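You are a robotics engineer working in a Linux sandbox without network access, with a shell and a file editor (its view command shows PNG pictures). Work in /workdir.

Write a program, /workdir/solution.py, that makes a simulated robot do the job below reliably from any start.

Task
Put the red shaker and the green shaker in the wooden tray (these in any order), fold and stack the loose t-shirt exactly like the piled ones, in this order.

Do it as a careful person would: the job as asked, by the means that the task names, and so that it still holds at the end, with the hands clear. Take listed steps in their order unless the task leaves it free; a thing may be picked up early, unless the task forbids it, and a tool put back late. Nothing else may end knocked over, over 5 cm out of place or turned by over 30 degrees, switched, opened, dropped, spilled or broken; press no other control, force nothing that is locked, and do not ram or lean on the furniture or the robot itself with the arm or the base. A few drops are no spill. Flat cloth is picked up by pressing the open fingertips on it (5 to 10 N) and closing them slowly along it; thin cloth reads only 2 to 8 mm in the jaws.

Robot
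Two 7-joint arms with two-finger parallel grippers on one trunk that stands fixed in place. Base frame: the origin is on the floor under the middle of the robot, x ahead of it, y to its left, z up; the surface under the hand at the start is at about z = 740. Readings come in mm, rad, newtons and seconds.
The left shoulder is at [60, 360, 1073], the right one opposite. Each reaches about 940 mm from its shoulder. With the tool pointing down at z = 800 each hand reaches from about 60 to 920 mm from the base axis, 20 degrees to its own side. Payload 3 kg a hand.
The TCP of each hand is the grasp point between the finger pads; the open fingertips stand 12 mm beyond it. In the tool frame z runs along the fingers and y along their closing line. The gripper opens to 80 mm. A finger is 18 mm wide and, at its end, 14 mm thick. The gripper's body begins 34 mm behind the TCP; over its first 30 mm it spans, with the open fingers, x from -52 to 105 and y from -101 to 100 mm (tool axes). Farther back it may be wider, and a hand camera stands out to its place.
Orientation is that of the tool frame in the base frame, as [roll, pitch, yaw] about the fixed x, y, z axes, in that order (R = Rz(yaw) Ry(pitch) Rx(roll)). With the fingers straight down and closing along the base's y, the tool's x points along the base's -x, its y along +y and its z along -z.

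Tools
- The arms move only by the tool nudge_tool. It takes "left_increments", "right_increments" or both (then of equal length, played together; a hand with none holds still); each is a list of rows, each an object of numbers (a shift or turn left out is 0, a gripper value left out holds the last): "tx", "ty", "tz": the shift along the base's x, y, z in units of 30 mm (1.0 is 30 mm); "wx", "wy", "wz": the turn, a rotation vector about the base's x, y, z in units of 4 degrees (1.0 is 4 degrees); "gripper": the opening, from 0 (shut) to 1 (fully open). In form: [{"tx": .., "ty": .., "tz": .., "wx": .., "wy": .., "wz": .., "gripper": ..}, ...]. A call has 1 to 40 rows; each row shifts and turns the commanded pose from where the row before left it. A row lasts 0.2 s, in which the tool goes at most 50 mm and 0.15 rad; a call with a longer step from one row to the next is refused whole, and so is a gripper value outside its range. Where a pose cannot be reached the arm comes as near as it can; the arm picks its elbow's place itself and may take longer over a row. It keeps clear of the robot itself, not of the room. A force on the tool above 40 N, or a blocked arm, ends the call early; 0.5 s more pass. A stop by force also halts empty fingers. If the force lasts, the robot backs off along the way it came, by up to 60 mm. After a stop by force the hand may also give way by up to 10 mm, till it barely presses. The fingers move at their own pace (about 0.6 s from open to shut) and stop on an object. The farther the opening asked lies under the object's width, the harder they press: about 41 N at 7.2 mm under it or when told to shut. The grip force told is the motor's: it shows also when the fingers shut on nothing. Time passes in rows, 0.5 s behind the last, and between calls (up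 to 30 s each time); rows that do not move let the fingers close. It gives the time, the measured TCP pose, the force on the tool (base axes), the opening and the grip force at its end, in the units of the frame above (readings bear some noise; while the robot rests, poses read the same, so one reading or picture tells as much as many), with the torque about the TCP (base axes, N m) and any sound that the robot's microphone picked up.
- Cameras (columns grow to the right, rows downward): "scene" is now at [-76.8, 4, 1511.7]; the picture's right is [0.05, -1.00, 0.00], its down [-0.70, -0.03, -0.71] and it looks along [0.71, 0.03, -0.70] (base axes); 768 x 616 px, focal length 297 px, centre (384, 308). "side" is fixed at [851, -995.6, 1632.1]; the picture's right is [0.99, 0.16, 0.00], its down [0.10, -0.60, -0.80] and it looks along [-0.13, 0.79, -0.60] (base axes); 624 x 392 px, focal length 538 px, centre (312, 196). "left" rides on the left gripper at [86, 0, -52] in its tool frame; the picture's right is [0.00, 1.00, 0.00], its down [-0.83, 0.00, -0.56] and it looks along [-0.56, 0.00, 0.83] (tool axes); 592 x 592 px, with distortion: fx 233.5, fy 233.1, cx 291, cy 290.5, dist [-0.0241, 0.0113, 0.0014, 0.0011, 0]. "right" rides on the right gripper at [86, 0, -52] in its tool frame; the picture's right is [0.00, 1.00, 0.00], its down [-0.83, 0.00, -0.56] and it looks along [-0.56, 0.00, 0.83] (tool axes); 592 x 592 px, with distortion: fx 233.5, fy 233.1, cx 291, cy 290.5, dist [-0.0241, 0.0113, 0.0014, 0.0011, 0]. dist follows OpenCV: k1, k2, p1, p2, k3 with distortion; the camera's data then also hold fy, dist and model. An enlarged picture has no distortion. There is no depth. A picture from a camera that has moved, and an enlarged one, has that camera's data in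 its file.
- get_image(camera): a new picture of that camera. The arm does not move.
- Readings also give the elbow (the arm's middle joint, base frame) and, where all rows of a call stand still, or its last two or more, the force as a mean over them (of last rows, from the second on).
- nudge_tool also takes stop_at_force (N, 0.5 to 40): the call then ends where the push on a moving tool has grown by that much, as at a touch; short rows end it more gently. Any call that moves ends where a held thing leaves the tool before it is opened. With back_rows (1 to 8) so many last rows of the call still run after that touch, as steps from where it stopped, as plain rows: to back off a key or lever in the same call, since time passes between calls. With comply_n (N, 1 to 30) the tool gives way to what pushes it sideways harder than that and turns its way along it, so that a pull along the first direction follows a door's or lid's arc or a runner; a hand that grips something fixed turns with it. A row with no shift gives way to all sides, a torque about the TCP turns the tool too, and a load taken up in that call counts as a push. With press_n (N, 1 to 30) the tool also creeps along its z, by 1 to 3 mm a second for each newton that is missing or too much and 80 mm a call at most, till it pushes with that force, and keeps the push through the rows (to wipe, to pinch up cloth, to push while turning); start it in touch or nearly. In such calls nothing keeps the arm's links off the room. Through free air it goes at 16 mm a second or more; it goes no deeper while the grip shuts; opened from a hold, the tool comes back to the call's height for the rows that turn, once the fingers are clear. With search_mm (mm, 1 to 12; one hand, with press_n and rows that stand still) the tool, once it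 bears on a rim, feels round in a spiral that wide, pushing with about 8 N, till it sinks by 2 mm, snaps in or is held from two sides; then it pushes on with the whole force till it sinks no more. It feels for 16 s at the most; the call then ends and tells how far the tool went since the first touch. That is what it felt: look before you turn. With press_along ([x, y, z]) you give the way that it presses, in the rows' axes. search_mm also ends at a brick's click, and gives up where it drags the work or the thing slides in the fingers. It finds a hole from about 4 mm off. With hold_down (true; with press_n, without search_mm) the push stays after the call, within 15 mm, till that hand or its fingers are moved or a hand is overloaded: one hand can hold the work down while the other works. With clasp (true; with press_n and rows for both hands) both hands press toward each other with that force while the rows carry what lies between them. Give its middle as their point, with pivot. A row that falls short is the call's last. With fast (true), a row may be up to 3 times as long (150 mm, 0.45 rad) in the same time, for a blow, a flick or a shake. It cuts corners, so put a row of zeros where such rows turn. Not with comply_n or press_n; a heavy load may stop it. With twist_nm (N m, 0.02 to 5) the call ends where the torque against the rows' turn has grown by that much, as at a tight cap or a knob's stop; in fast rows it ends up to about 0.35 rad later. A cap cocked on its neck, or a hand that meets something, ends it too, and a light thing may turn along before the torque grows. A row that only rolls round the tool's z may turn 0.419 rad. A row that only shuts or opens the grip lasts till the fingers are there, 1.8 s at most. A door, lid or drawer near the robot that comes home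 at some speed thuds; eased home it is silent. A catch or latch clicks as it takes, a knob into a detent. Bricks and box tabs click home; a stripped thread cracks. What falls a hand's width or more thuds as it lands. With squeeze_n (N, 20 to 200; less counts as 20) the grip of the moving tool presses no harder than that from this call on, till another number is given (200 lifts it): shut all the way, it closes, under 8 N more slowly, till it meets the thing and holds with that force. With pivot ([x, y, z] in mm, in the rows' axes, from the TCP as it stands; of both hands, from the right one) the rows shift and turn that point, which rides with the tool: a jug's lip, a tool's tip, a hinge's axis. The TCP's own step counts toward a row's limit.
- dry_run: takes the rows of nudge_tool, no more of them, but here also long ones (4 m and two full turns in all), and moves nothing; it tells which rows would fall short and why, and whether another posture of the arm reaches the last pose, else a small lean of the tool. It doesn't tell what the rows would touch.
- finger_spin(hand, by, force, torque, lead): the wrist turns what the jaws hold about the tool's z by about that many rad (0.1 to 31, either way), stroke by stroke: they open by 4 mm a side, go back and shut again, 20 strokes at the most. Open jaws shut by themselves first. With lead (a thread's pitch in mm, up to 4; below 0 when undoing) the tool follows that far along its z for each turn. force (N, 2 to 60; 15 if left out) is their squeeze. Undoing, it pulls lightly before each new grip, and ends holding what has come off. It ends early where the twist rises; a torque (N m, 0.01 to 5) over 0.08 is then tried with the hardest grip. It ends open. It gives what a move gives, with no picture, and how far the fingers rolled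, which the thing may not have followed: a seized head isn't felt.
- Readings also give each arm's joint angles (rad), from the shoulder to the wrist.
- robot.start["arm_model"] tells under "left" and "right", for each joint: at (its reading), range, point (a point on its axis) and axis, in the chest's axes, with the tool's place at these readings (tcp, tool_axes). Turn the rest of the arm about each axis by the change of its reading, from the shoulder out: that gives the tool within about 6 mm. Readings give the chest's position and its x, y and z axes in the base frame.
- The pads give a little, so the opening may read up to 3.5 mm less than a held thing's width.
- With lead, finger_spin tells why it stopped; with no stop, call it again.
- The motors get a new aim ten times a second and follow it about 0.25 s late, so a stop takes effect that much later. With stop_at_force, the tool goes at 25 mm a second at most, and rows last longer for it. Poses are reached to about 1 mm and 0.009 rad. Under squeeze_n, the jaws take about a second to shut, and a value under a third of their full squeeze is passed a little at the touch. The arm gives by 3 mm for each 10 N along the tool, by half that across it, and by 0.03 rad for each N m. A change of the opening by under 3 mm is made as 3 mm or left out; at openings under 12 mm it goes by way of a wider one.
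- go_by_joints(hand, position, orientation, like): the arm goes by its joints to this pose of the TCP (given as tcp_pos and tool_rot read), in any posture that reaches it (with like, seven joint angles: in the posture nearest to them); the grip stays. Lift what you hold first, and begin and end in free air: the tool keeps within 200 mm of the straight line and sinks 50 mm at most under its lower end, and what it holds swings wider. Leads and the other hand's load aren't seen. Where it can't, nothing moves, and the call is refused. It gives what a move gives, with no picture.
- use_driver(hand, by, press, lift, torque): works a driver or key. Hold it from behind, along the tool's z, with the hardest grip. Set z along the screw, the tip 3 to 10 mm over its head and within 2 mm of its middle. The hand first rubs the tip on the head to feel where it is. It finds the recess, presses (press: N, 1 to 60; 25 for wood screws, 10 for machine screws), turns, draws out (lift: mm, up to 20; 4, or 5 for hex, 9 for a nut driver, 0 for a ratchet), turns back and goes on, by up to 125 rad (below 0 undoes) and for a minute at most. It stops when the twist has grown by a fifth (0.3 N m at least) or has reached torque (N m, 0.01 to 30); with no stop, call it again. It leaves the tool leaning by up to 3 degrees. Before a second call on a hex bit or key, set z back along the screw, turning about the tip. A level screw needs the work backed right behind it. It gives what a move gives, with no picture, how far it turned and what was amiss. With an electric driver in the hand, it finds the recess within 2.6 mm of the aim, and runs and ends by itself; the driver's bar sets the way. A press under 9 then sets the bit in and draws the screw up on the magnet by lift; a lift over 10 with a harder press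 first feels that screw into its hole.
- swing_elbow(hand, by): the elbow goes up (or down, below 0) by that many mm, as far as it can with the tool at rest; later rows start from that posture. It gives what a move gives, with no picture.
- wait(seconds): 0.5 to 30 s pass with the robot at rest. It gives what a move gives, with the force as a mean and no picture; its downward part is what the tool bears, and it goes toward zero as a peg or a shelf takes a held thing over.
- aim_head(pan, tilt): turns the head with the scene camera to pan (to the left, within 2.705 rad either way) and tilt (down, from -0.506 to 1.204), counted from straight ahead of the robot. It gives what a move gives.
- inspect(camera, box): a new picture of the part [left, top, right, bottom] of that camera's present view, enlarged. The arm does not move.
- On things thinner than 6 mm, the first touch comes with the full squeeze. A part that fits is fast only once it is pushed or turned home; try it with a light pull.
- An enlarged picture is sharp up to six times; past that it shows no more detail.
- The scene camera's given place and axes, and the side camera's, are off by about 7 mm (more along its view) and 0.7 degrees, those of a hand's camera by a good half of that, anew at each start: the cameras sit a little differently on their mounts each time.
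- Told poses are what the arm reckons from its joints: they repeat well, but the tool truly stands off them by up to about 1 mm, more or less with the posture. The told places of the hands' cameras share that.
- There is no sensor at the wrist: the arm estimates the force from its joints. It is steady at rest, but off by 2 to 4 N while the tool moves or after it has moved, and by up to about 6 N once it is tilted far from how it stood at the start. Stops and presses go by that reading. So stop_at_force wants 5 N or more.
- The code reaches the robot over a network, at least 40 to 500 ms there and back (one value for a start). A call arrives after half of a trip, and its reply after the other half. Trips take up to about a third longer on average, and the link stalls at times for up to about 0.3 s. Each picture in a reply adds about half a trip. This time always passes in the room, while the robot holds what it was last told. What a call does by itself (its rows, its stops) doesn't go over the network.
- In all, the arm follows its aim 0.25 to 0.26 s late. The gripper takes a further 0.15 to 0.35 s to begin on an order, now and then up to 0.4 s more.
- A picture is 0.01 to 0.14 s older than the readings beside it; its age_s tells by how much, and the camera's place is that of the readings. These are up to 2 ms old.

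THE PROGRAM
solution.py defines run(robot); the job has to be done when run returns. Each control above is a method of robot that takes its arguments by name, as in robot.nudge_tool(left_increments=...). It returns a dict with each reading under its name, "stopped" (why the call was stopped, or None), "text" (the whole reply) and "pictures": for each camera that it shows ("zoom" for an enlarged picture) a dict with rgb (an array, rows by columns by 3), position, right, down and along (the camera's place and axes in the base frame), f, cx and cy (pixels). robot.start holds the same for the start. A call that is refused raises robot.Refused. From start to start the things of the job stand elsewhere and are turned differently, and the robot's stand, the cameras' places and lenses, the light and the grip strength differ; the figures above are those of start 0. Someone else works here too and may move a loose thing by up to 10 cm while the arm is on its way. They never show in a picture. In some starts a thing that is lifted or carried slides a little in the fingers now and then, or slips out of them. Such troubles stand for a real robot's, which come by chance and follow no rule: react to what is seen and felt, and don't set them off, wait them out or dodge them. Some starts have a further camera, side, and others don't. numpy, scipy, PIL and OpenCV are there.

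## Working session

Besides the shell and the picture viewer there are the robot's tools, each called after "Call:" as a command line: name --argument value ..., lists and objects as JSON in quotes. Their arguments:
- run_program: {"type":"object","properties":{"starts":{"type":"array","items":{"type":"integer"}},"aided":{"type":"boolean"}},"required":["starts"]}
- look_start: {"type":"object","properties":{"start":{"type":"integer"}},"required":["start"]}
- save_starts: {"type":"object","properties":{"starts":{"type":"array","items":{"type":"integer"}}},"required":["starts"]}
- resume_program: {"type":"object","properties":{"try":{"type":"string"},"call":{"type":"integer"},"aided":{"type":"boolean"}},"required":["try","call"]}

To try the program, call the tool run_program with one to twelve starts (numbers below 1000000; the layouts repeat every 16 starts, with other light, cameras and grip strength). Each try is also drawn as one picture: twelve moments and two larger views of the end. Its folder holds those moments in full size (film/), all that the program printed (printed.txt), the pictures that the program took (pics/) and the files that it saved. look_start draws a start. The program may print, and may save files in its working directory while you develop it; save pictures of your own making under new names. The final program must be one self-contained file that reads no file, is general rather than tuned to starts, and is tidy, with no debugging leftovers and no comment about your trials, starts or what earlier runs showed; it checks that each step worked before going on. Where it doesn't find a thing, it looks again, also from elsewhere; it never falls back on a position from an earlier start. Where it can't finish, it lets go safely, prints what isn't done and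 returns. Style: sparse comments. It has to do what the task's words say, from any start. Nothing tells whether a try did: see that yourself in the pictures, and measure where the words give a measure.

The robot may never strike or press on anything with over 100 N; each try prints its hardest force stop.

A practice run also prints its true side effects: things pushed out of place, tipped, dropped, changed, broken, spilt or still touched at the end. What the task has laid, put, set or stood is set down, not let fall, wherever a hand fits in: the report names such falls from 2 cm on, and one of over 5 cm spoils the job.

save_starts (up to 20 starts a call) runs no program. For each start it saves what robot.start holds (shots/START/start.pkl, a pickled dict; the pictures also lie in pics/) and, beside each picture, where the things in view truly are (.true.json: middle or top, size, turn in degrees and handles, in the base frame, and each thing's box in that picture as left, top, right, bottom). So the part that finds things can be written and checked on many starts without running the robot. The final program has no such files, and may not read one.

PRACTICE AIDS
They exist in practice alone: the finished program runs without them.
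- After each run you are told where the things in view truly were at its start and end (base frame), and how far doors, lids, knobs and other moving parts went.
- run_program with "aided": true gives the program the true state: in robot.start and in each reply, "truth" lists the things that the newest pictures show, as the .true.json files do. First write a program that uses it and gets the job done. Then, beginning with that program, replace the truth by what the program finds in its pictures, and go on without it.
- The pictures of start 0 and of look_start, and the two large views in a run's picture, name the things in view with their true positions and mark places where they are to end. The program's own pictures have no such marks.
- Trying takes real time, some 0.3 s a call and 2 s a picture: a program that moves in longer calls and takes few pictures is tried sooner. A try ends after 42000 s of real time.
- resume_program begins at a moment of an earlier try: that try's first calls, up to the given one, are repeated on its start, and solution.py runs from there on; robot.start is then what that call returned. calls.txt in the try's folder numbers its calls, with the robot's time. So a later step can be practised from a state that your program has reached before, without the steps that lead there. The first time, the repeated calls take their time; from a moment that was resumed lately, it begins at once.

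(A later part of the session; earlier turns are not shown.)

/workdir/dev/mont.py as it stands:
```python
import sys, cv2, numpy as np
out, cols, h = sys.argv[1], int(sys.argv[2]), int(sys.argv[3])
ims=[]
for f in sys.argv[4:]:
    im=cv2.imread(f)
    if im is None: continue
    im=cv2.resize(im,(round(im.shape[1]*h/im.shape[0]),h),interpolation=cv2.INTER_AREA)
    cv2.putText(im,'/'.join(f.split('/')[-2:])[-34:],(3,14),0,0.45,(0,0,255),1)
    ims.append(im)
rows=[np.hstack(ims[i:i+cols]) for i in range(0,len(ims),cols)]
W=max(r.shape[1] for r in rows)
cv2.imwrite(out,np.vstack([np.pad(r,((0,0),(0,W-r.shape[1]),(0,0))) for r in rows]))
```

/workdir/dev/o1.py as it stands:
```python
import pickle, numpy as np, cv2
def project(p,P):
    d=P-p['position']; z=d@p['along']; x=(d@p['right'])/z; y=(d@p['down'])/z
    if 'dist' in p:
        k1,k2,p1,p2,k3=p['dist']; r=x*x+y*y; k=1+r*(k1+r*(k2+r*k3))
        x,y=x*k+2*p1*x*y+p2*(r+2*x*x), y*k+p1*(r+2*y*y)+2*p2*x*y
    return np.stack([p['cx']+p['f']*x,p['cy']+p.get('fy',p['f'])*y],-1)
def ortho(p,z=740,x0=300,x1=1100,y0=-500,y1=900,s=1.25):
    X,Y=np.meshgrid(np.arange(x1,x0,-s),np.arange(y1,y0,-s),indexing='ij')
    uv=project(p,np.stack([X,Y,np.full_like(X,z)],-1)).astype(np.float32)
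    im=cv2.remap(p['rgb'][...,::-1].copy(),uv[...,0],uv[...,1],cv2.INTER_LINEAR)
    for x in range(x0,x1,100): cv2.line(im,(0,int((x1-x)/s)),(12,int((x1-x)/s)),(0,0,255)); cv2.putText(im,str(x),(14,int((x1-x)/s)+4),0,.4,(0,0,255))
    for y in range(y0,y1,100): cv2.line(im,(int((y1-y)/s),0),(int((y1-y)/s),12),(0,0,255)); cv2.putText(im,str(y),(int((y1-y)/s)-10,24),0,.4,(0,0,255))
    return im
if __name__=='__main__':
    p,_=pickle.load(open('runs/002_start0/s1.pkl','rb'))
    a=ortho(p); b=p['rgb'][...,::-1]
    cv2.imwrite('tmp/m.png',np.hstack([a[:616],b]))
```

Call:
run_program --starts '[16,17,18,19,20,21,22,23,24,25,26,27]' --aided true

```text
start 16: the program ran to its end; ended at 11 s after 8 calls; force stops 0; side effects: none; picture: runs/004_start16/film.png
truly, at the start (base frame, mm): red shaker middle [539.0, -12.0, 760.0], turned 141.0 degrees; shaker tray top [905.0, -132.0, 745.0], turned -62.0 degrees; green shaker middle [770.0, -20.0, 760.0], turned 61.0 degrees; yellow t-shirt middle [730.0, 176.0, 766.0], its own corners (two of the hem, then the upper outer ends) [[747.0, 167.0, 741.0], [721.0, 229.0, 741.0], [704.0, 268.0, 745.0], [786.0, 95.0, 741.0]], the middle of its top edge [745.0, 290.0, 741.0], 24% lying open; folded yellow t-shirt middle [599.0, -230.0, 771.0], turned -94.0 degrees; folded yellow t-shirt middle [609.0, -231.0, 750.0], turned -97.0 degrees; pickup ring middle [625.0, -435.0, 744.0], turned -90.0 degrees; gold pickup middle [760.0, -435.0, 752.0], turned -90.0 degrees; tension nut middle [599.0, 599.0, 818.0], turned -90.0 degrees; pickup ring middle [625.0, -520.0, 744.0], turned -90.0 degrees
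truly, at the end (base frame, mm): red shaker middle [539.0, -12.0, 760.0], turned 141.0 degrees; shaker tray top [905.0, -132.0, 745.0], turned -62.0 degrees; green shaker middle [770.0, -20.0, 760.0], turned 61.0 degrees; yellow t-shirt middle [730.0, 176.0, 766.0], its own corners (two of the hem, then the upper outer ends) [[747.0, 167.0, 741.0], [721.0, 229.0, 741.0], [704.0, 268.0, 745.0], [786.0, 95.0, 741.0]], the middle of its top edge [745.0, 290.0, 741.0], 24% lying open; wooden tray middle [905.0, -132.0, 757.0], turned -62.0 degrees; folded yellow t-shirt middle [599.0, -230.0, 771.0], turned -94.0 degrees; folded yellow t-shirt middle [609.0, -231.0, 750.0], turned -97.0 degrees; tension nut middle [599.0, 599.0, 818.0], turned -90.0 degrees
T0 1798550571.7981045
T1 1798550603.7895904 10.6

start 17: the program ran to its end; ended at 11 s after 8 calls; force stops 0; side effects: none; picture: runs/004_start17/film.png
truly, at the start (base frame, mm): red shaker middle [569.0, 73.0, 760.0], turned 99.0 degrees; shaker tray top [903.0, -240.0, 745.0], turned -122.0 degrees; green shaker middle [706.0, -42.0, 760.0], turned 140.0 degrees; yellow t-shirt middle [653.0, 183.0, 766.0], its own corners (two of the hem, then the upper outer ends) [[668.0, 172.0, 741.0], [650.0, 236.0, 741.0], [638.0, 277.0, 745.0], [699.0, 95.0, 741.0]], the middle of its top edge [681.0, 294.0, 741.0], 24% lying open; folded yellow t-shirt middle [606.0, -208.0, 771.0], turned -94.0 degrees; folded yellow t-shirt middle [616.0, -209.0, 750.0], turned -96.0 degrees; pickup ring middle [625.0, -435.0, 744.0], turned -90.0 degrees; tension nut middle [599.0, 599.0, 818.0], turned -90.0 degrees
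truly, at the end (base frame, mm): red shaker middle [569.0, 73.0, 760.0], turned 99.0 degrees; shaker tray top [903.0, -240.0, 745.0], turned -122.0 degrees; green shaker middle [706.0, -42.0, 760.0], turned 140.0 degrees; yellow t-shirt middle [653.0, 183.0, 766.0], its own corners (two of the hem, then the upper outer ends) [[668.0, 172.0, 741.0], [650.0, 236.0, 741.0], [638.0, 277.0, 745.0], [699.0, 95.0, 741.0]], the middle of its top edge [681.0, 294.0, 741.0], 24% lying open; folded yellow t-shirt middle [606.0, -208.0, 771.0], turned -94.0 degrees; folded yellow t-shirt middle [616.0, -209.0, 750.0], turned -96.0 degrees; wooden tray middle [903.0, -240.0, 757.0], turned -122.0 degrees; tension nut middle [599.0, 599.0, 818.0], turned -90.0 degrees; pickup ring middle [625.0, -435.0, 744.0], turned -90.0 degrees; gold pickup middle [760.0, -435.0, 752.0], turned -90.0 degrees
T0 1798550569.1840656
T1 1798550603.0977025 10.9

start 18: the program ran to its end; ended at 14 s after 8 calls; force stops 0; side effects: none; picture: runs/004_start18/film.png
truly, at the start (base frame, mm): red shaker middle [563.0, 45.0, 760.0], turned -14.0 degrees; shaker tray top [855.0, -145.0, 745.0], turned -122.0 degrees; green shaker middle [844.0, 221.0, 760.0], turned 94.0 degrees; yellow t-shirt middle [656.0, 279.0, 766.0], its own corners (two of the hem, then the upper outer ends) [[674.0, 275.0, 741.0], [631.0, 326.0, 741.0], [604.0, 358.0, 745.0], [733.0, 217.0, 741.0]], the middle of its top edge [637.0, 392.0, 741.0], 24% lying open; folded yellow t-shirt middle [600.0, -149.0, 771.0], turned -90.0 degrees; folded yellow t-shirt middle [610.0, -146.0, 750.0], turned -93.0 degrees; pickup ring middle [625.0, -335.0, 744.0], turned -90.0 degrees; gold pickup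 middle [760.0, -335.0, 752.0], turned -90.0 degrees; pickup ring middle [625.0, -420.0, 744.0], turned -90.0 degrees; wooden tray middle [855.0, -145.0, 757.0], turned -122.0 degrees; black pickup middle [760.0, -420.0, 752.0], turned -90.0 degrees
truly, at the end (base frame, mm): red shaker middle [563.0, 45.0, 760.0], turned -14.0 degrees; shaker tray top [855.0, -145.0, 745.0], turned -122.0 degrees; green shaker middle [844.0, 221.0, 760.0], turned 94.0 degrees; yellow t-shirt middle [656.0, 279.0, 766.0], its own corners (two of the hem, then the upper outer ends) [[674.0, 275.0, 741.0], [631.0, 326.0, 741.0], [604.0, 358.0, 745.0], [733.0, 217.0, 741.0]], the middle of its top edge [637.0, 392.0, 741.0], 24% lying open; wooden tray middle [855.0, -145.0, 757.0], turned -122.0 degrees; folded yellow t-shirt middle [600.0, -149.0, 771.0], turned -90.0 degrees; folded yellow t-shirt middle [610.0, -146.0, 750.0], turned -93.0 degrees; gold pickup middle [760.0, -335.0, 752.0], turned -90.0 degrees; pickup ring middle [625.0, -335.0, 744.0], turned -90.0 degrees; tension nut middle [599.0, 699.0, 818.0], turned -90.0 degrees; black pickup middle [760.0, -420.0, 752.0], turned -90.0 degrees
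T0 1798550501.3483791
T1 1798550552.3655205 13.6

start 19: the program ran to its end; ended at 14 s after 8 calls; force stops 0; side effects: none; picture: runs/004_start19/film.png
truly, at the start (base frame, mm): red shaker middle [497.0, -142.0, 760.0], turned 154.0 degrees; shaker tray top [826.0, -291.0, 745.0], turned -76.0 degrees; green shaker middle [594.0, -185.0, 760.0], turned 96.0 degrees; yellow t-shirt middle [594.0, -25.0, 766.0], its own corners (two of the hem, then the upper outer ends) [[611.0, -33.0, 741.0], [582.0, 27.0, 741.0], [563.0, 65.0, 745.0], [653.0, -103.0, 741.0]], the middle of its top edge [603.0, 90.0, 741.0], 24% lying open; folded yellow t-shirt middle [546.0, -405.0, 771.0], turned -89.0 degrees; folded yellow t-shirt middle [556.0, -401.0, 750.0], turned -91.0 degrees; pickup ring middle [575.0, -585.0, 744.0], turned -90.0 degrees; pickup ring middle [575.0, -670.0, 744.0], turned -90.0 degrees; gold pickup middle [710.0, -585.0, 752.0], turned -90.0 degrees; tension nut middle [549.0, 448.0, 818.0], turned -90.0 degrees
truly, at the end (base frame, mm): red shaker middle [497.0, -142.0, 760.0], turned 154.0 degrees; shaker tray top [826.0, -291.0, 745.0], turned -76.0 degrees; green shaker middle [594.0, -185.0, 760.0], turned 96.0 degrees; yellow t-shirt middle [594.0, -25.0, 766.0], its own corners (two of the hem, then the upper outer ends) [[611.0, -33.0, 741.0], [582.0, 27.0, 741.0], [563.0, 65.0, 745.0], [653.0, -103.0, 741.0]], the middle of its top edge [603.0, 90.0, 741.0], 24% lying open; folded yellow t-shirt middle [546.0, -405.0, 771.0], turned -89.0 degrees; folded yellow t-shirt middle [556.0, -401.0, 750.0], turned -91.0 degrees; wooden tray middle [826.0, -291.0, 757.0], turned -76.0 degrees; tension nut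 middle [549.0, 448.0, 818.0], turned -90.0 degrees; drum hoop middle [610.0, 535.0, 806.0], turned -90.0 degrees; mesh head middle [599.0, 535.0, 800.0], turned -90.0 degrees; scrap tray middle [524.0, 735.0, 755.0], turned -90.0 degrees; pickup ring middle [575.0, -585.0, 744.0], turned -90.0 degrees
T0 1798550505.3066754
T1 1798550552.9398952 13.6

start 20: the program ran to its end; ended at 14 s after 8 calls; force stops 0; side effects: none; picture: runs/004_start20/film.png
truly, at the start (base frame, mm): red shaker middle [440.0, -247.0, 760.0], turned 49.0 degrees; shaker tray top [828.0, -458.0, 745.0], turned -97.0 degrees; green shaker middle [636.0, -346.0, 760.0], turned 76.0 degrees; yellow t-shirt middle [580.0, -176.0, 766.0], its own corners (two of the hem, then the upper outer ends) [[599.0, -180.0, 741.0], [555.0, -129.0, 741.0], [527.0, -98.0, 745.0], [659.0, -236.0, 741.0]], the middle of its top edge [558.0, -63.0, 741.0], 24% lying open; folded yellow t-shirt middle [506.0, -555.0, 771.0], turned -89.0 degrees; folded yellow t-shirt middle [516.0, -551.0, 750.0], turned -92.0 degrees; tension nut middle [499.0, 299.0, 818.0], turned -90.0 degrees; pickup ring middle [525.0, -735.0, 744.0], turned -90.0 degrees; gold pickup middle [660.0, -735.0, 752.0], turned -90.0 degrees
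truly, at the end (base frame, mm): red shaker middle [440.0, -247.0, 760.0], turned 49.0 degrees; shaker tray top [828.0, -458.0, 745.0], turned -97.0 degrees; green shaker middle [636.0, -346.0, 760.0], turned 76.0 degrees; yellow t-shirt middle [580.0, -176.0, 766.0], its own corners (two of the hem, then the upper outer ends) [[599.0, -180.0, 741.0], [555.0, -129.0, 741.0], [527.0, -98.0, 745.0], [659.0, -236.0, 741.0]], the middle of its top edge [558.0, -63.0, 741.0], 24% lying open; folded yellow t-shirt middle [506.0, -555.0, 771.0], turned -89.0 degrees; folded yellow t-shirt middle [516.0, -551.0, 750.0], turned -92.0 degrees; wooden tray middle [828.0, -458.0, 757.0], turned -97.0 degrees; scrap tray middle [474.0, 585.0, 755.0], turned -90.0 degrees; gold pickup middle [660.0, -735.0, 752.0], turned -90.0 degrees; pickup ring middle [525.0, -735.0, 744.0], turned -90.0 degrees; drum hoop middle [560.0, 385.0, 806.0], turned -90.0 degrees; mesh head middle [549.0, 385.0, 800.0], turned -90.0 degrees
T0 1798550567.1903687
T1 1798550608.6536157 13.6

start 21: the program ran to its end; ended at 13 s after 8 calls; force stops 0; side effects: none; picture: runs/004_start21/film.png
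truly, at the start (base frame, mm): red shaker middle [553.0, 179.0, 760.0], turned 110.0 degrees; shaker tray top [850.0, -93.0, 745.0], turned -96.0 degrees; green shaker middle [665.0, 41.0, 760.0], turned -125.0 degrees; yellow t-shirt middle [692.0, 272.0, 766.0], its own corners (two of the hem, then the upper outer ends) [[707.0, 261.0, 741.0], [689.0, 325.0, 741.0], [677.0, 366.0, 745.0], [736.0, 184.0, 741.0]], the middle of its top edge [721.0, 383.0, 741.0], 24% lying open; folded yellow t-shirt middle [599.0, -138.0, 771.0], turned -90.0 degrees; folded yellow t-shirt middle [609.0, -136.0, 750.0], turned -93.0 degrees; pickup ring middle [625.0, -335.0, 744.0], turned -90.0 degrees; wooden tray middle [850.0, -93.0, 757.0], turned -96.0 degrees; gold pickup middle [760.0, -335.0, 752.0], turned -90.0 degrees; pickup ring middle [625.0, -420.0, 744.0], turned -90.0 degrees
truly, at the end (base frame, mm): red shaker middle [553.0, 179.0, 760.0], turned 110.0 degrees; shaker tray top [850.0, -93.0, 745.0], turned -96.0 degrees; green shaker middle [665.0, 41.0, 760.0], turned -125.0 degrees; yellow t-shirt middle [692.0, 272.0, 766.0], its own corners (two of the hem, then the upper outer ends) [[707.0, 261.0, 741.0], [689.0, 325.0, 741.0], [677.0, 366.0, 745.0], [736.0, 184.0, 741.0]], the middle of its top edge [721.0, 383.0, 741.0], 24% lying open; folded yellow t-shirt middle [599.0, -138.0, 771.0], turned -90.0 degrees; folded yellow t-shirt middle [609.0, -136.0, 750.0], turned -93.0 degrees; wooden tray middle [850.0, -93.0, 757.0], turned -96.0 degrees; tension nut middle [599.0, 699.0, 818.0], turned -90.0 degrees; pickup ring middle [625.0, -335.0, 744.0], turned -90.0 degrees; gold pickup middle [760.0, -335.0, 752.0], turned -90.0 degrees
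T0 1798550504.5059633
T1 1798550552.0996494 13.0

start 22: the program ran to its end; ended at 12 s after 8 calls; force stops 0; side effects: none; picture: runs/004_start22/film.png
truly, at the start (base frame, mm): red shaker middle [771.0, 68.0, 760.0], turned 60.0 degrees; shaker tray top [897.0, -81.0, 745.0], turned -123.0 degrees; green shaker middle [571.0, 43.0, 760.0], turned 69.0 degrees; yellow t-shirt middle [722.0, 197.0, 766.0], its own corners (two of the hem, then the upper outer ends) [[740.0, 190.0, 741.0], [706.0, 248.0, 741.0], [684.0, 284.0, 745.0], [788.0, 123.0, 741.0]], the middle of its top edge [722.0, 312.0, 741.0], 24% lying open; folded yellow t-shirt middle [599.0, -158.0, 771.0], turned -85.0 degrees; folded yellow t-shirt middle [611.0, -151.0, 750.0], turned -88.0 degrees; pickup ring middle [625.0, -335.0, 744.0], turned -90.0 degrees; pickup ring middle [625.0, -420.0, 744.0], turned -90.0 degrees; tension nut middle [599.0, 698.0, 818.0], turned -90.0 degrees; gold pickup middle [760.0, -335.0, 752.0], turned -90.0 degrees
truly, at the end (base frame, mm): red shaker middle [771.0, 68.0, 760.0], turned 60.0 degrees; shaker tray top [897.0, -81.0, 745.0], turned -123.0 degrees; green shaker middle [571.0, 43.0, 760.0], turned 69.0 degrees; yellow t-shirt middle [722.0, 197.0, 766.0], its own corners (two of the hem, then the upper outer ends) [[740.0, 190.0, 741.0], [706.0, 248.0, 741.0], [684.0, 284.0, 745.0], [788.0, 123.0, 741.0]], the middle of its top edge [722.0, 312.0, 741.0], 24% lying open; folded yellow t-shirt middle [599.0, -158.0, 771.0], turned -85.0 degrees; folded yellow t-shirt middle [611.0, -151.0, 750.0], turned -88.0 degrees; tension nut middle [599.0, 698.0, 818.0], turned -90.0 degrees; wooden tray middle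 [897.0, -81.0, 757.0], turned -123.0 degrees; pickup ring middle [625.0, -335.0, 744.0], turned -90.0 degrees
T0 1798550501.1597137
T1 1798550547.4390578 12.1

start 23: the program ran to its end; ended at 13 s after 8 calls; force stops 0; side effects: none; picture: runs/004_start23/film.png
truly, at the start (base frame, mm): red shaker middle [686.0, -15.0, 760.0], turned 7.0 degrees; shaker tray top [857.0, -125.0, 745.0], turned -73.0 degrees; green shaker middle [519.0, 27.0, 760.0], turned -27.0 degrees; yellow t-shirt middle [756.0, 156.0, 766.0], its own corners (two of the hem, then the upper outer ends) [[773.0, 147.0, 741.0], [746.0, 208.0, 741.0], [728.0, 246.0, 745.0], [814.0, 75.0, 741.0]], the middle of its top edge [769.0, 270.0, 741.0], 24% lying open; folded yellow t-shirt middle [605.0, -183.0, 771.0], turned -89.0 degrees; folded yellow t-shirt middle [615.0, -179.0, 750.0], turned -91.0 degrees; pickup ring middle [625.0, -385.0, 744.0], turned -90.0 degrees; gold pickup middle [760.0, -385.0, 752.0], turned -90.0 degrees; wooden tray middle [857.0, -125.0, 757.0], turned -73.0 degrees
truly, at the end (base frame, mm): red shaker middle [686.0, -15.0, 760.0], turned 7.0 degrees; shaker tray top [857.0, -125.0, 745.0], turned -73.0 degrees; green shaker middle [519.0, 27.0, 760.0], turned -27.0 degrees; yellow t-shirt middle [756.0, 156.0, 766.0], its own corners (two of the hem, then the upper outer ends) [[773.0, 147.0, 741.0], [746.0, 208.0, 741.0], [728.0, 246.0, 745.0], [814.0, 75.0, 741.0]], the middle of its top edge [769.0, 270.0, 741.0], 24% lying open; folded yellow t-shirt middle [605.0, -183.0, 771.0], turned -89.0 degrees; folded yellow t-shirt middle [615.0, -179.0, 750.0], turned -91.0 degrees; tension nut middle [599.0, 649.0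, 818.0], turned -90.0 degrees; wooden tray middle [857.0, -125.0, 757.0], turned -73.0 degrees
T0 1798550505.1654398
T1 1798550552.261455 12.8

start 24: the program ran to its end; ended at 12 s after 8 calls; force stops 0; side effects: none; picture: runs/004_start24/film.png
truly, at the start (base frame, mm): red shaker middle [591.0, 67.0, 760.0], turned 32.0 degrees; shaker tray top [904.0, -156.0, 745.0], turned -82.0 degrees; green shaker middle [727.0, 45.0, 760.0], turned 9.0 degrees; yellow t-shirt middle [709.0, 271.0, 766.0], its own corners (two of the hem, then the upper outer ends) [[726.0, 265.0, 741.0], [691.0, 322.0, 741.0], [668.0, 357.0, 745.0], [776.0, 199.0, 741.0]], the middle of its top edge [705.0, 386.0, 741.0], 24% lying open; folded yellow t-shirt middle [593.0, -138.0, 771.0], turned -87.0 degrees; folded yellow t-shirt middle [604.0, -132.0, 750.0], turned -90.0 degrees; tension nut middle [599.0, 698.0, 818.0], turned -90.0 degrees; pickup ring middle [625.0, -335.0, 744.0], turned -90.0 degrees; pickup ring middle [625.0, -420.0, 744.0], turned -90.0 degrees; gold pickup middle [760.0, -335.0, 752.0], turned -90.0 degrees
truly, at the end (base frame, mm): red shaker middle [591.0, 67.0, 760.0], turned 32.0 degrees; shaker tray top [904.0, -156.0, 745.0], turned -82.0 degrees; green shaker middle [727.0, 45.0, 760.0], turned 9.0 degrees; yellow t-shirt middle [709.0, 271.0, 766.0], its own corners (two of the hem, then the upper outer ends) [[726.0, 265.0, 741.0], [691.0, 322.0, 741.0], [668.0, 357.0, 745.0], [776.0, 199.0, 741.0]], the middle of its top edge [705.0, 386.0, 741.0], 24% lying open; folded yellow t-shirt middle [593.0, -138.0, 771.0], turned -87.0 degrees; folded yellow t-shirt middle [604.0, -132.0, 750.0], turned -90.0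 degrees; wooden tray middle [904.0, -156.0, 757.0], turned -82.0 degrees; tension nut middle [599.0, 698.0, 818.0], turned -90.0 degrees; gold pickup middle [760.0, -335.0, 752.0], turned -90.0 degrees; pickup ring middle [625.0, -335.0, 744.0], turned -90.0 degrees
T0 1798550570.245243
T1 1798550605.8529558 11.8

start 25: the program ran to its end; ended at 10 s after 8 calls; force stops 0; side effects: none; picture: runs/004_start25/film.png
truly, at the start (base frame, mm): red shaker middle [636.0, -18.0, 760.0], turned 80.0 degrees; shaker tray top [948.0, -215.0, 745.0], turned -89.0 degrees; green shaker middle [563.0, 34.0, 760.0], turned 107.0 degrees; yellow t-shirt middle [699.0, 143.0, 766.0], its own corners (two of the hem, then the upper outer ends) [[714.0, 131.0, 741.0], [699.0, 196.0, 741.0], [689.0, 237.0, 745.0], [740.0, 53.0, 741.0]], the middle of its top edge [733.0, 253.0, 741.0], 23% lying open; folded yellow t-shirt middle [595.0, -228.0, 771.0], turned -85.0 degrees; folded yellow t-shirt middle [607.0, -221.0, 750.0], turned -88.0 degrees; pickup ring middle [625.0, -435.0, 744.0], turned -90.0 degrees; gold pickup middle [760.0, -435.0, 752.0], turned -90.0 degrees; pickup ring middle [625.0, -520.0, 744.0], turned -90.0 degrees; black pickup middle [760.0, -520.0, 752.0], turned -90.0 degrees
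truly, at the end (base frame, mm): red shaker middle [636.0, -18.0, 760.0], turned 80.0 degrees; shaker tray top [948.0, -215.0, 745.0], turned -89.0 degrees; green shaker middle [563.0, 34.0, 760.0], turned 107.0 degrees; yellow t-shirt middle [699.0, 143.0, 766.0], its own corners (two of the hem, then the upper outer ends) [[714.0, 131.0, 741.0], [699.0, 196.0, 741.0], [689.0, 237.0, 745.0], [740.0, 53.0, 741.0]], the middle of its top edge [733.0, 253.0, 741.0], 23% lying open; folded yellow t-shirt middle [595.0, -228.0, 771.0], turned -85.0 degrees; folded yellow t-shirt middle [607.0, -221.0, 750.0], turned -88.0 degrees; tension nut middle [599.0, 599.0, 818.0], turned -90.0 degrees
T0 1798550567.1910553
T1 1798550598.5808942 10.2

start 26: the program ran to its end; ended at 11 s after 8 calls; force stops 0; side effects: none; picture: runs/004_start26/film.png
truly, at the start (base frame, mm): red shaker middle [535.0, -94.0, 760.0], turned -81.0 degrees; shaker tray top [904.0, -243.0, 745.0], turned -94.0 degrees; green shaker middle [611.0, -182.0, 760.0], turned 162.0 degrees; yellow t-shirt middle [724.0, 50.0, 766.0], its own corners (two of the hem, then the upper outer ends) [[739.0, 38.0, 741.0], [726.0, 104.0, 741.0], [717.0, 145.0, 745.0], [762.0, -41.0, 741.0]], the middle of its top edge [762.0, 159.0, 741.0], 24% lying open; folded yellow t-shirt middle [592.0, -344.0, 771.0], turned -89.0 degrees; folded yellow t-shirt middle [602.0, -340.0, 750.0], turned -92.0 degrees; tension nut middle [599.0, 498.0, 818.0], turned -90.0 degrees; pickup ring middle [625.0, -535.0, 744.0], turned -90.0 degrees; drum hoop middle [660.0, 585.0, 806.0], turned -90.0 degrees; mesh head middle [649.0, 585.0, 800.0], turned -90.0 degrees
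truly, at the end (base frame, mm): red shaker middle [535.0, -94.0, 760.0], turned -81.0 degrees; shaker tray top [904.0, -243.0, 745.0], turned -94.0 degrees; green shaker middle [611.0, -182.0, 760.0], turned 162.0 degrees; yellow t-shirt middle [724.0, 50.0, 766.0], its own corners (two of the hem, then the upper outer ends) [[739.0, 38.0, 741.0], [726.0, 104.0, 741.0], [717.0, 145.0, 745.0], [762.0, -41.0, 741.0]], the middle of its top edge [762.0, 159.0, 741.0], 24% lying open; folded yellow t-shirt middle [592.0, -344.0, 771.0], turned -89.0 degrees; folded yellow t-shirt middle [602.0, -340.0, 750.0], turned -92.0 degrees; wooden tray middle [904.0, -243.0, 757.0], turned -94.0 degrees; pickup ring middle [625.0, -535.0, 744.0], turned -90.0 degrees; tension nut middle [599.0, 498.0, 818.0], turned -90.0 degrees; gold pickup middle [760.0, -535.0, 752.0], turned -90.0 degrees; drum hoop middle [660.0, 585.0, 806.0], turned -90.0 degrees
T0 1798550567.1359203
T1 1798550601.6430597 11.2

start 27: the program ran to its end; ended at 12 s after 8 calls; force stops 0; side effects: none; picture: runs/004_start27/film.png
truly, at the start (base frame, mm): red shaker middle [626.0, 65.0, 760.0], turned 14.0 degrees; shaker tray top [872.0, -105.0, 745.0], turned -80.0 degrees; green shaker middle [570.0, 212.0, 760.0], turned 118.0 degrees; yellow t-shirt middle [762.0, 241.0, 766.0], its own corners (two of the hem, then the upper outer ends) [[778.0, 232.0, 741.0], [754.0, 294.0, 741.0], [738.0, 333.0, 745.0], [815.0, 158.0, 741.0]], the middle of its top edge [779.0, 355.0, 741.0], 24% lying open; folded yellow t-shirt middle [599.0, -105.0, 771.0], turned -85.0 degrees; folded yellow t-shirt middle [611.0, -98.0, 750.0], turned -87.0 degrees; pickup ring middle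 [625.0, -285.0, 744.0], turned -90.0 degrees
truly, at the end (base frame, mm): red shaker middle [626.0, 65.0, 760.0], turned 14.0 degrees; shaker tray top [872.0, -105.0, 745.0], turned -80.0 degrees; green shaker middle [570.0, 212.0, 760.0], turned 118.0 degrees; yellow t-shirt middle [762.0, 241.0, 766.0], its own corners (two of the hem, then the upper outer ends) [[778.0, 232.0, 741.0], [754.0, 294.0, 741.0], [738.0, 333.0, 745.0], [815.0, 158.0, 741.0]], the middle of its top edge [779.0, 355.0, 741.0], 24% lying open; folded yellow t-shirt middle [599.0, -105.0, 771.0], turned -85.0 degrees; folded yellow t-shirt middle [611.0, -98.0, 750.0], turned -87.0 degrees; tension nut middle [599.0, 748.0, 818.0], turned -90.0 degrees
T0 1798550504.4120646
T1 1798550548.039361 11.4
```

```bash
cd /workdir; grep -h "^T[01]" runs/*_start{16,17,18,19,20,21,22,23,24,25,26,27}/printed.txt | paste - -
```

```text
T0 1798550571.7981045	T1 1798550603.7895904 10.6
T0 1798550569.1840656	T1 1798550603.0977025 10.9
T0 1798550501.3483791	T1 1798550552.3655205 13.6
T0 1798550505.3066754	T1 1798550552.9398952 13.6
T0 1798550567.1903687	T1 1798550608.6536157 13.6
T0 1798550504.5059633	T1 1798550552.0996494 13.0
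T0 1798550501.1597137	T1 1798550547.4390578 12.1
T0 1798550505.1654398	T1 1798550552.261455 12.8
T0 1798550570.245243	T1 1798550605.8529558 11.8
T0 1798550567.1910553	T1 1798550598.5808942 10.2
T0 1798550567.1359203	T1 1798550601.6430597 11.2
T0 1798550504.4120646	T1 1798550548.039361 11.4
```

```bash
cd /workdir; python3 dev/mont.py tmp/m.png 4 370 runs/004_start{16,20,22,26}/s2.png runs/004_start{16,20,22,26}/r1.png runs/004_start{16,20,22,26}/r2.png
```

```text
(no output)
```

View /workdir/tmp/m.png

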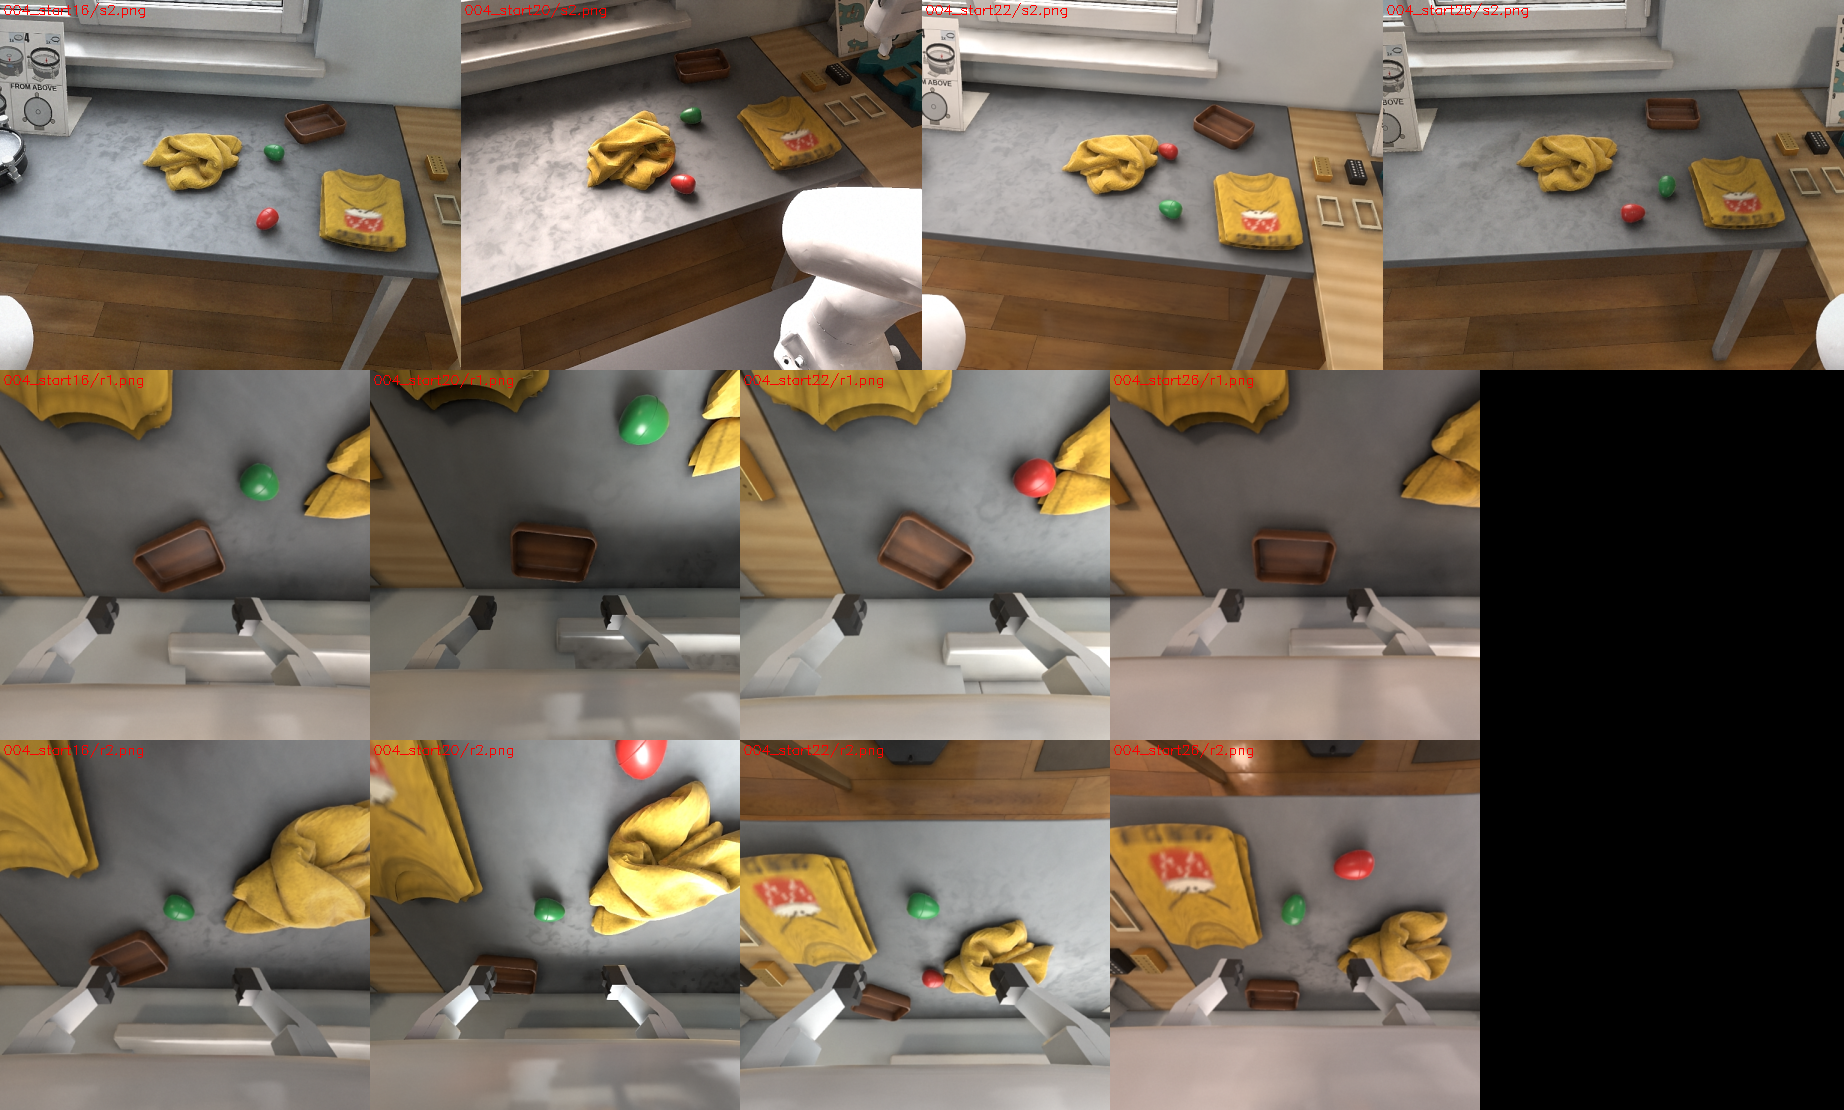

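```bash
cd /workdir; cat > dev/cs.py <<'EOF'
import pickle, glob, numpy as np, cv2, sys
sys.path.insert(0,'dev')
from o1 import project
np.set_printoptions(precision=2,suppress=True,linewidth=200)
for s in range(16,28):
  for n in ('s2','r1'):
    p,tr=pickle.load(open(f'runs/004_start{s}/{n}.pkl','rb'))
    T={t['name']:t for t in pickle.load(open(f'runs/004_start{s}/s1.pkl','rb'))[1][::-1]}
    im=cv2.GaussianBlur(p['rgb'],(0,0),2).astype(float)
    out=[]
    pile=np.array(T['folded yellow t-shirt']['centre'])
    for nm,P in (('tab',np.array(T['shaker tray']['top'])+[-20,130,0]),('tray',T['shaker tray']['top']),('red',T['red shaker']['centre']),('grn',T['green shaker']['centre']),('pile',pile+[70,70,10]),('bench',np.array(T['shaker tray']['top'])+[-50,-300,0])):
        u,v=project(p,np.array(P,float)).round().astype(int)
        if 0<=u<im.shape[1] and 0<=v<im.shape[0]: out.append(nm+'%d/%d/%d'%tuple(im[v,u]))
    print(s,n,' '.join(out))
EOF
python3 dev/cs.py
python3 - <<'EOF'
import json,numpy as np
def ray(f,u,v):
    p=json.load(open(f)); d=np.array(p['along'])+np.array(p['right'])*(u-p['cx'])/p['f']+np.array(p['down'])*(v-p['cy'])/p['f']; return np.array(p['position']),d/np.linalg.norm(d)
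A=np.zeros((3,3));b=np.zeros(3)
for o,d in (ray('/workdir/start0/pics/000_scene.json',429,229),ray('/workdir/start0/pics/000_side.json',447,250)):
    M=np.eye(3)-np.outer(d,d);A+=M;b+=M@o
print('sill corner',np.linalg.solve(A,b))
EOF
```

```text
sill corner [1002.33725781 -136.4123744   881.85827981]Traceback (most recent call last):
  File "/workdir/dev/cs.py", line 11, in <module>
    pile=np.array(T['folded yellow t-shirt']['centre'])
                  ~^^^^^^^^^^^^^^^^^^^^^^^^^
KeyError: 'folded yellow t-shirt'
```

```bash
cd /workdir; cat > dev/truth.py <<'EOF'
import json
def layout(s):
    T={}
    for c in ['right','left','side','scene']:
        for t in json.load(open(f'/workdir/shots/{s%16}/pics/000_{c}.true.json'))['things']:
            n=t['name']
            if n.startswith('folded'): n='pile_top' if t['centre'][2]>760 else 'pile_low'
            T[n]=t
    return T
EOF
sed -i "s/    T={t\['name'\].*/    from truth import layout; T=layout(s)/; s/folded yellow t-shirt/pile_top/" dev/cs.py; python3 dev/cs.py
```

```text
16 s2 tab110/113/115 tray93/68/55 red185/78/72 grn51/124/71 pile187/152/66 bench122/98/67
16 r1 tab109/108/107 tray109/79/65 grn111/169/122 bench135/103/67
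17 s2 tab139/130/121 tray110/65/38 red253/78/69 grn74/155/84 pile235/174/69
17 r1 tab142/131/122 tray133/79/48 grn66/120/68 pile181/129/40 bench163/120/76
18 s2 tab97/101/102 tray79/56/44 red146/48/47 grn42/99/56 pile167/136/55
18 r1 tab87/90/93 tray91/66/54 pile154/122/44 bench124/98/68
19 s2 tab112/116/120 tray72/52/40 red122/41/41 grn32/57/40 pile170/141/60 bench95/69/34
19 r1 tab130/132/136 tray114/89/80 pile169/132/47 bench125/101/71
20 s2 tab45/41/38 tray46/24/11 red245/117/110 grn137/170/132 pile106/78/36 bench83/58/34
20 r1 tab65/64/63 tray64/38/21 grn72/172/97 bench110/86/55
21 s2 tab103/99/94 tray93/64/49 red169/51/47 grn66/118/67 pile170/127/49
21 r1 tab84/84/82 tray103/74/59 grn48/117/63 pile138/106/35 bench94/74/48
22 s2 tab120/118/116 tray115/79/59 red191/87/82 grn80/162/96 pile173/147/101 bench173/140/97
22 r1 tab146/150/150 tray130/94/75 red218/69/63 pile171/134/50 bench161/130/86
23 s2 tab132/132/126 tray111/81/64 red143/43/35 grn44/97/53 pile206/165/69 bench106/87/59
23 r1 tab141/137/131 tray131/98/79 red215/73/66 pile198/154/52 bench126/101/68
24 s2 tab88/85/80 tray77/49/33 red244/95/87 grn70/160/86 pile164/126/58
24 r1 tab79/73/69 tray88/57/40 grn63/150/76 bench123/92/60
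25 s2 tab107/109/111 tray97/64/43 red231/90/88 grn90/178/114 pile200/167/92 bench160/132/91
25 r1 tab96/101/105 tray91/61/43 bench127/102/69
26 s2 tab99/95/92 tray85/56/41 red120/32/29 grn42/87/49 pile142/109/44 bench134/103/68
26 r1 tab85/78/74 tray90/59/45 bench147/107/68
27 s2 tab108/105/103 tray85/56/39 red182/56/52 grn68/145/90 pile185/145/61
27 r1 tab90/88/84 tray88/60/43 pile147/113/37 bench136/105/68
```

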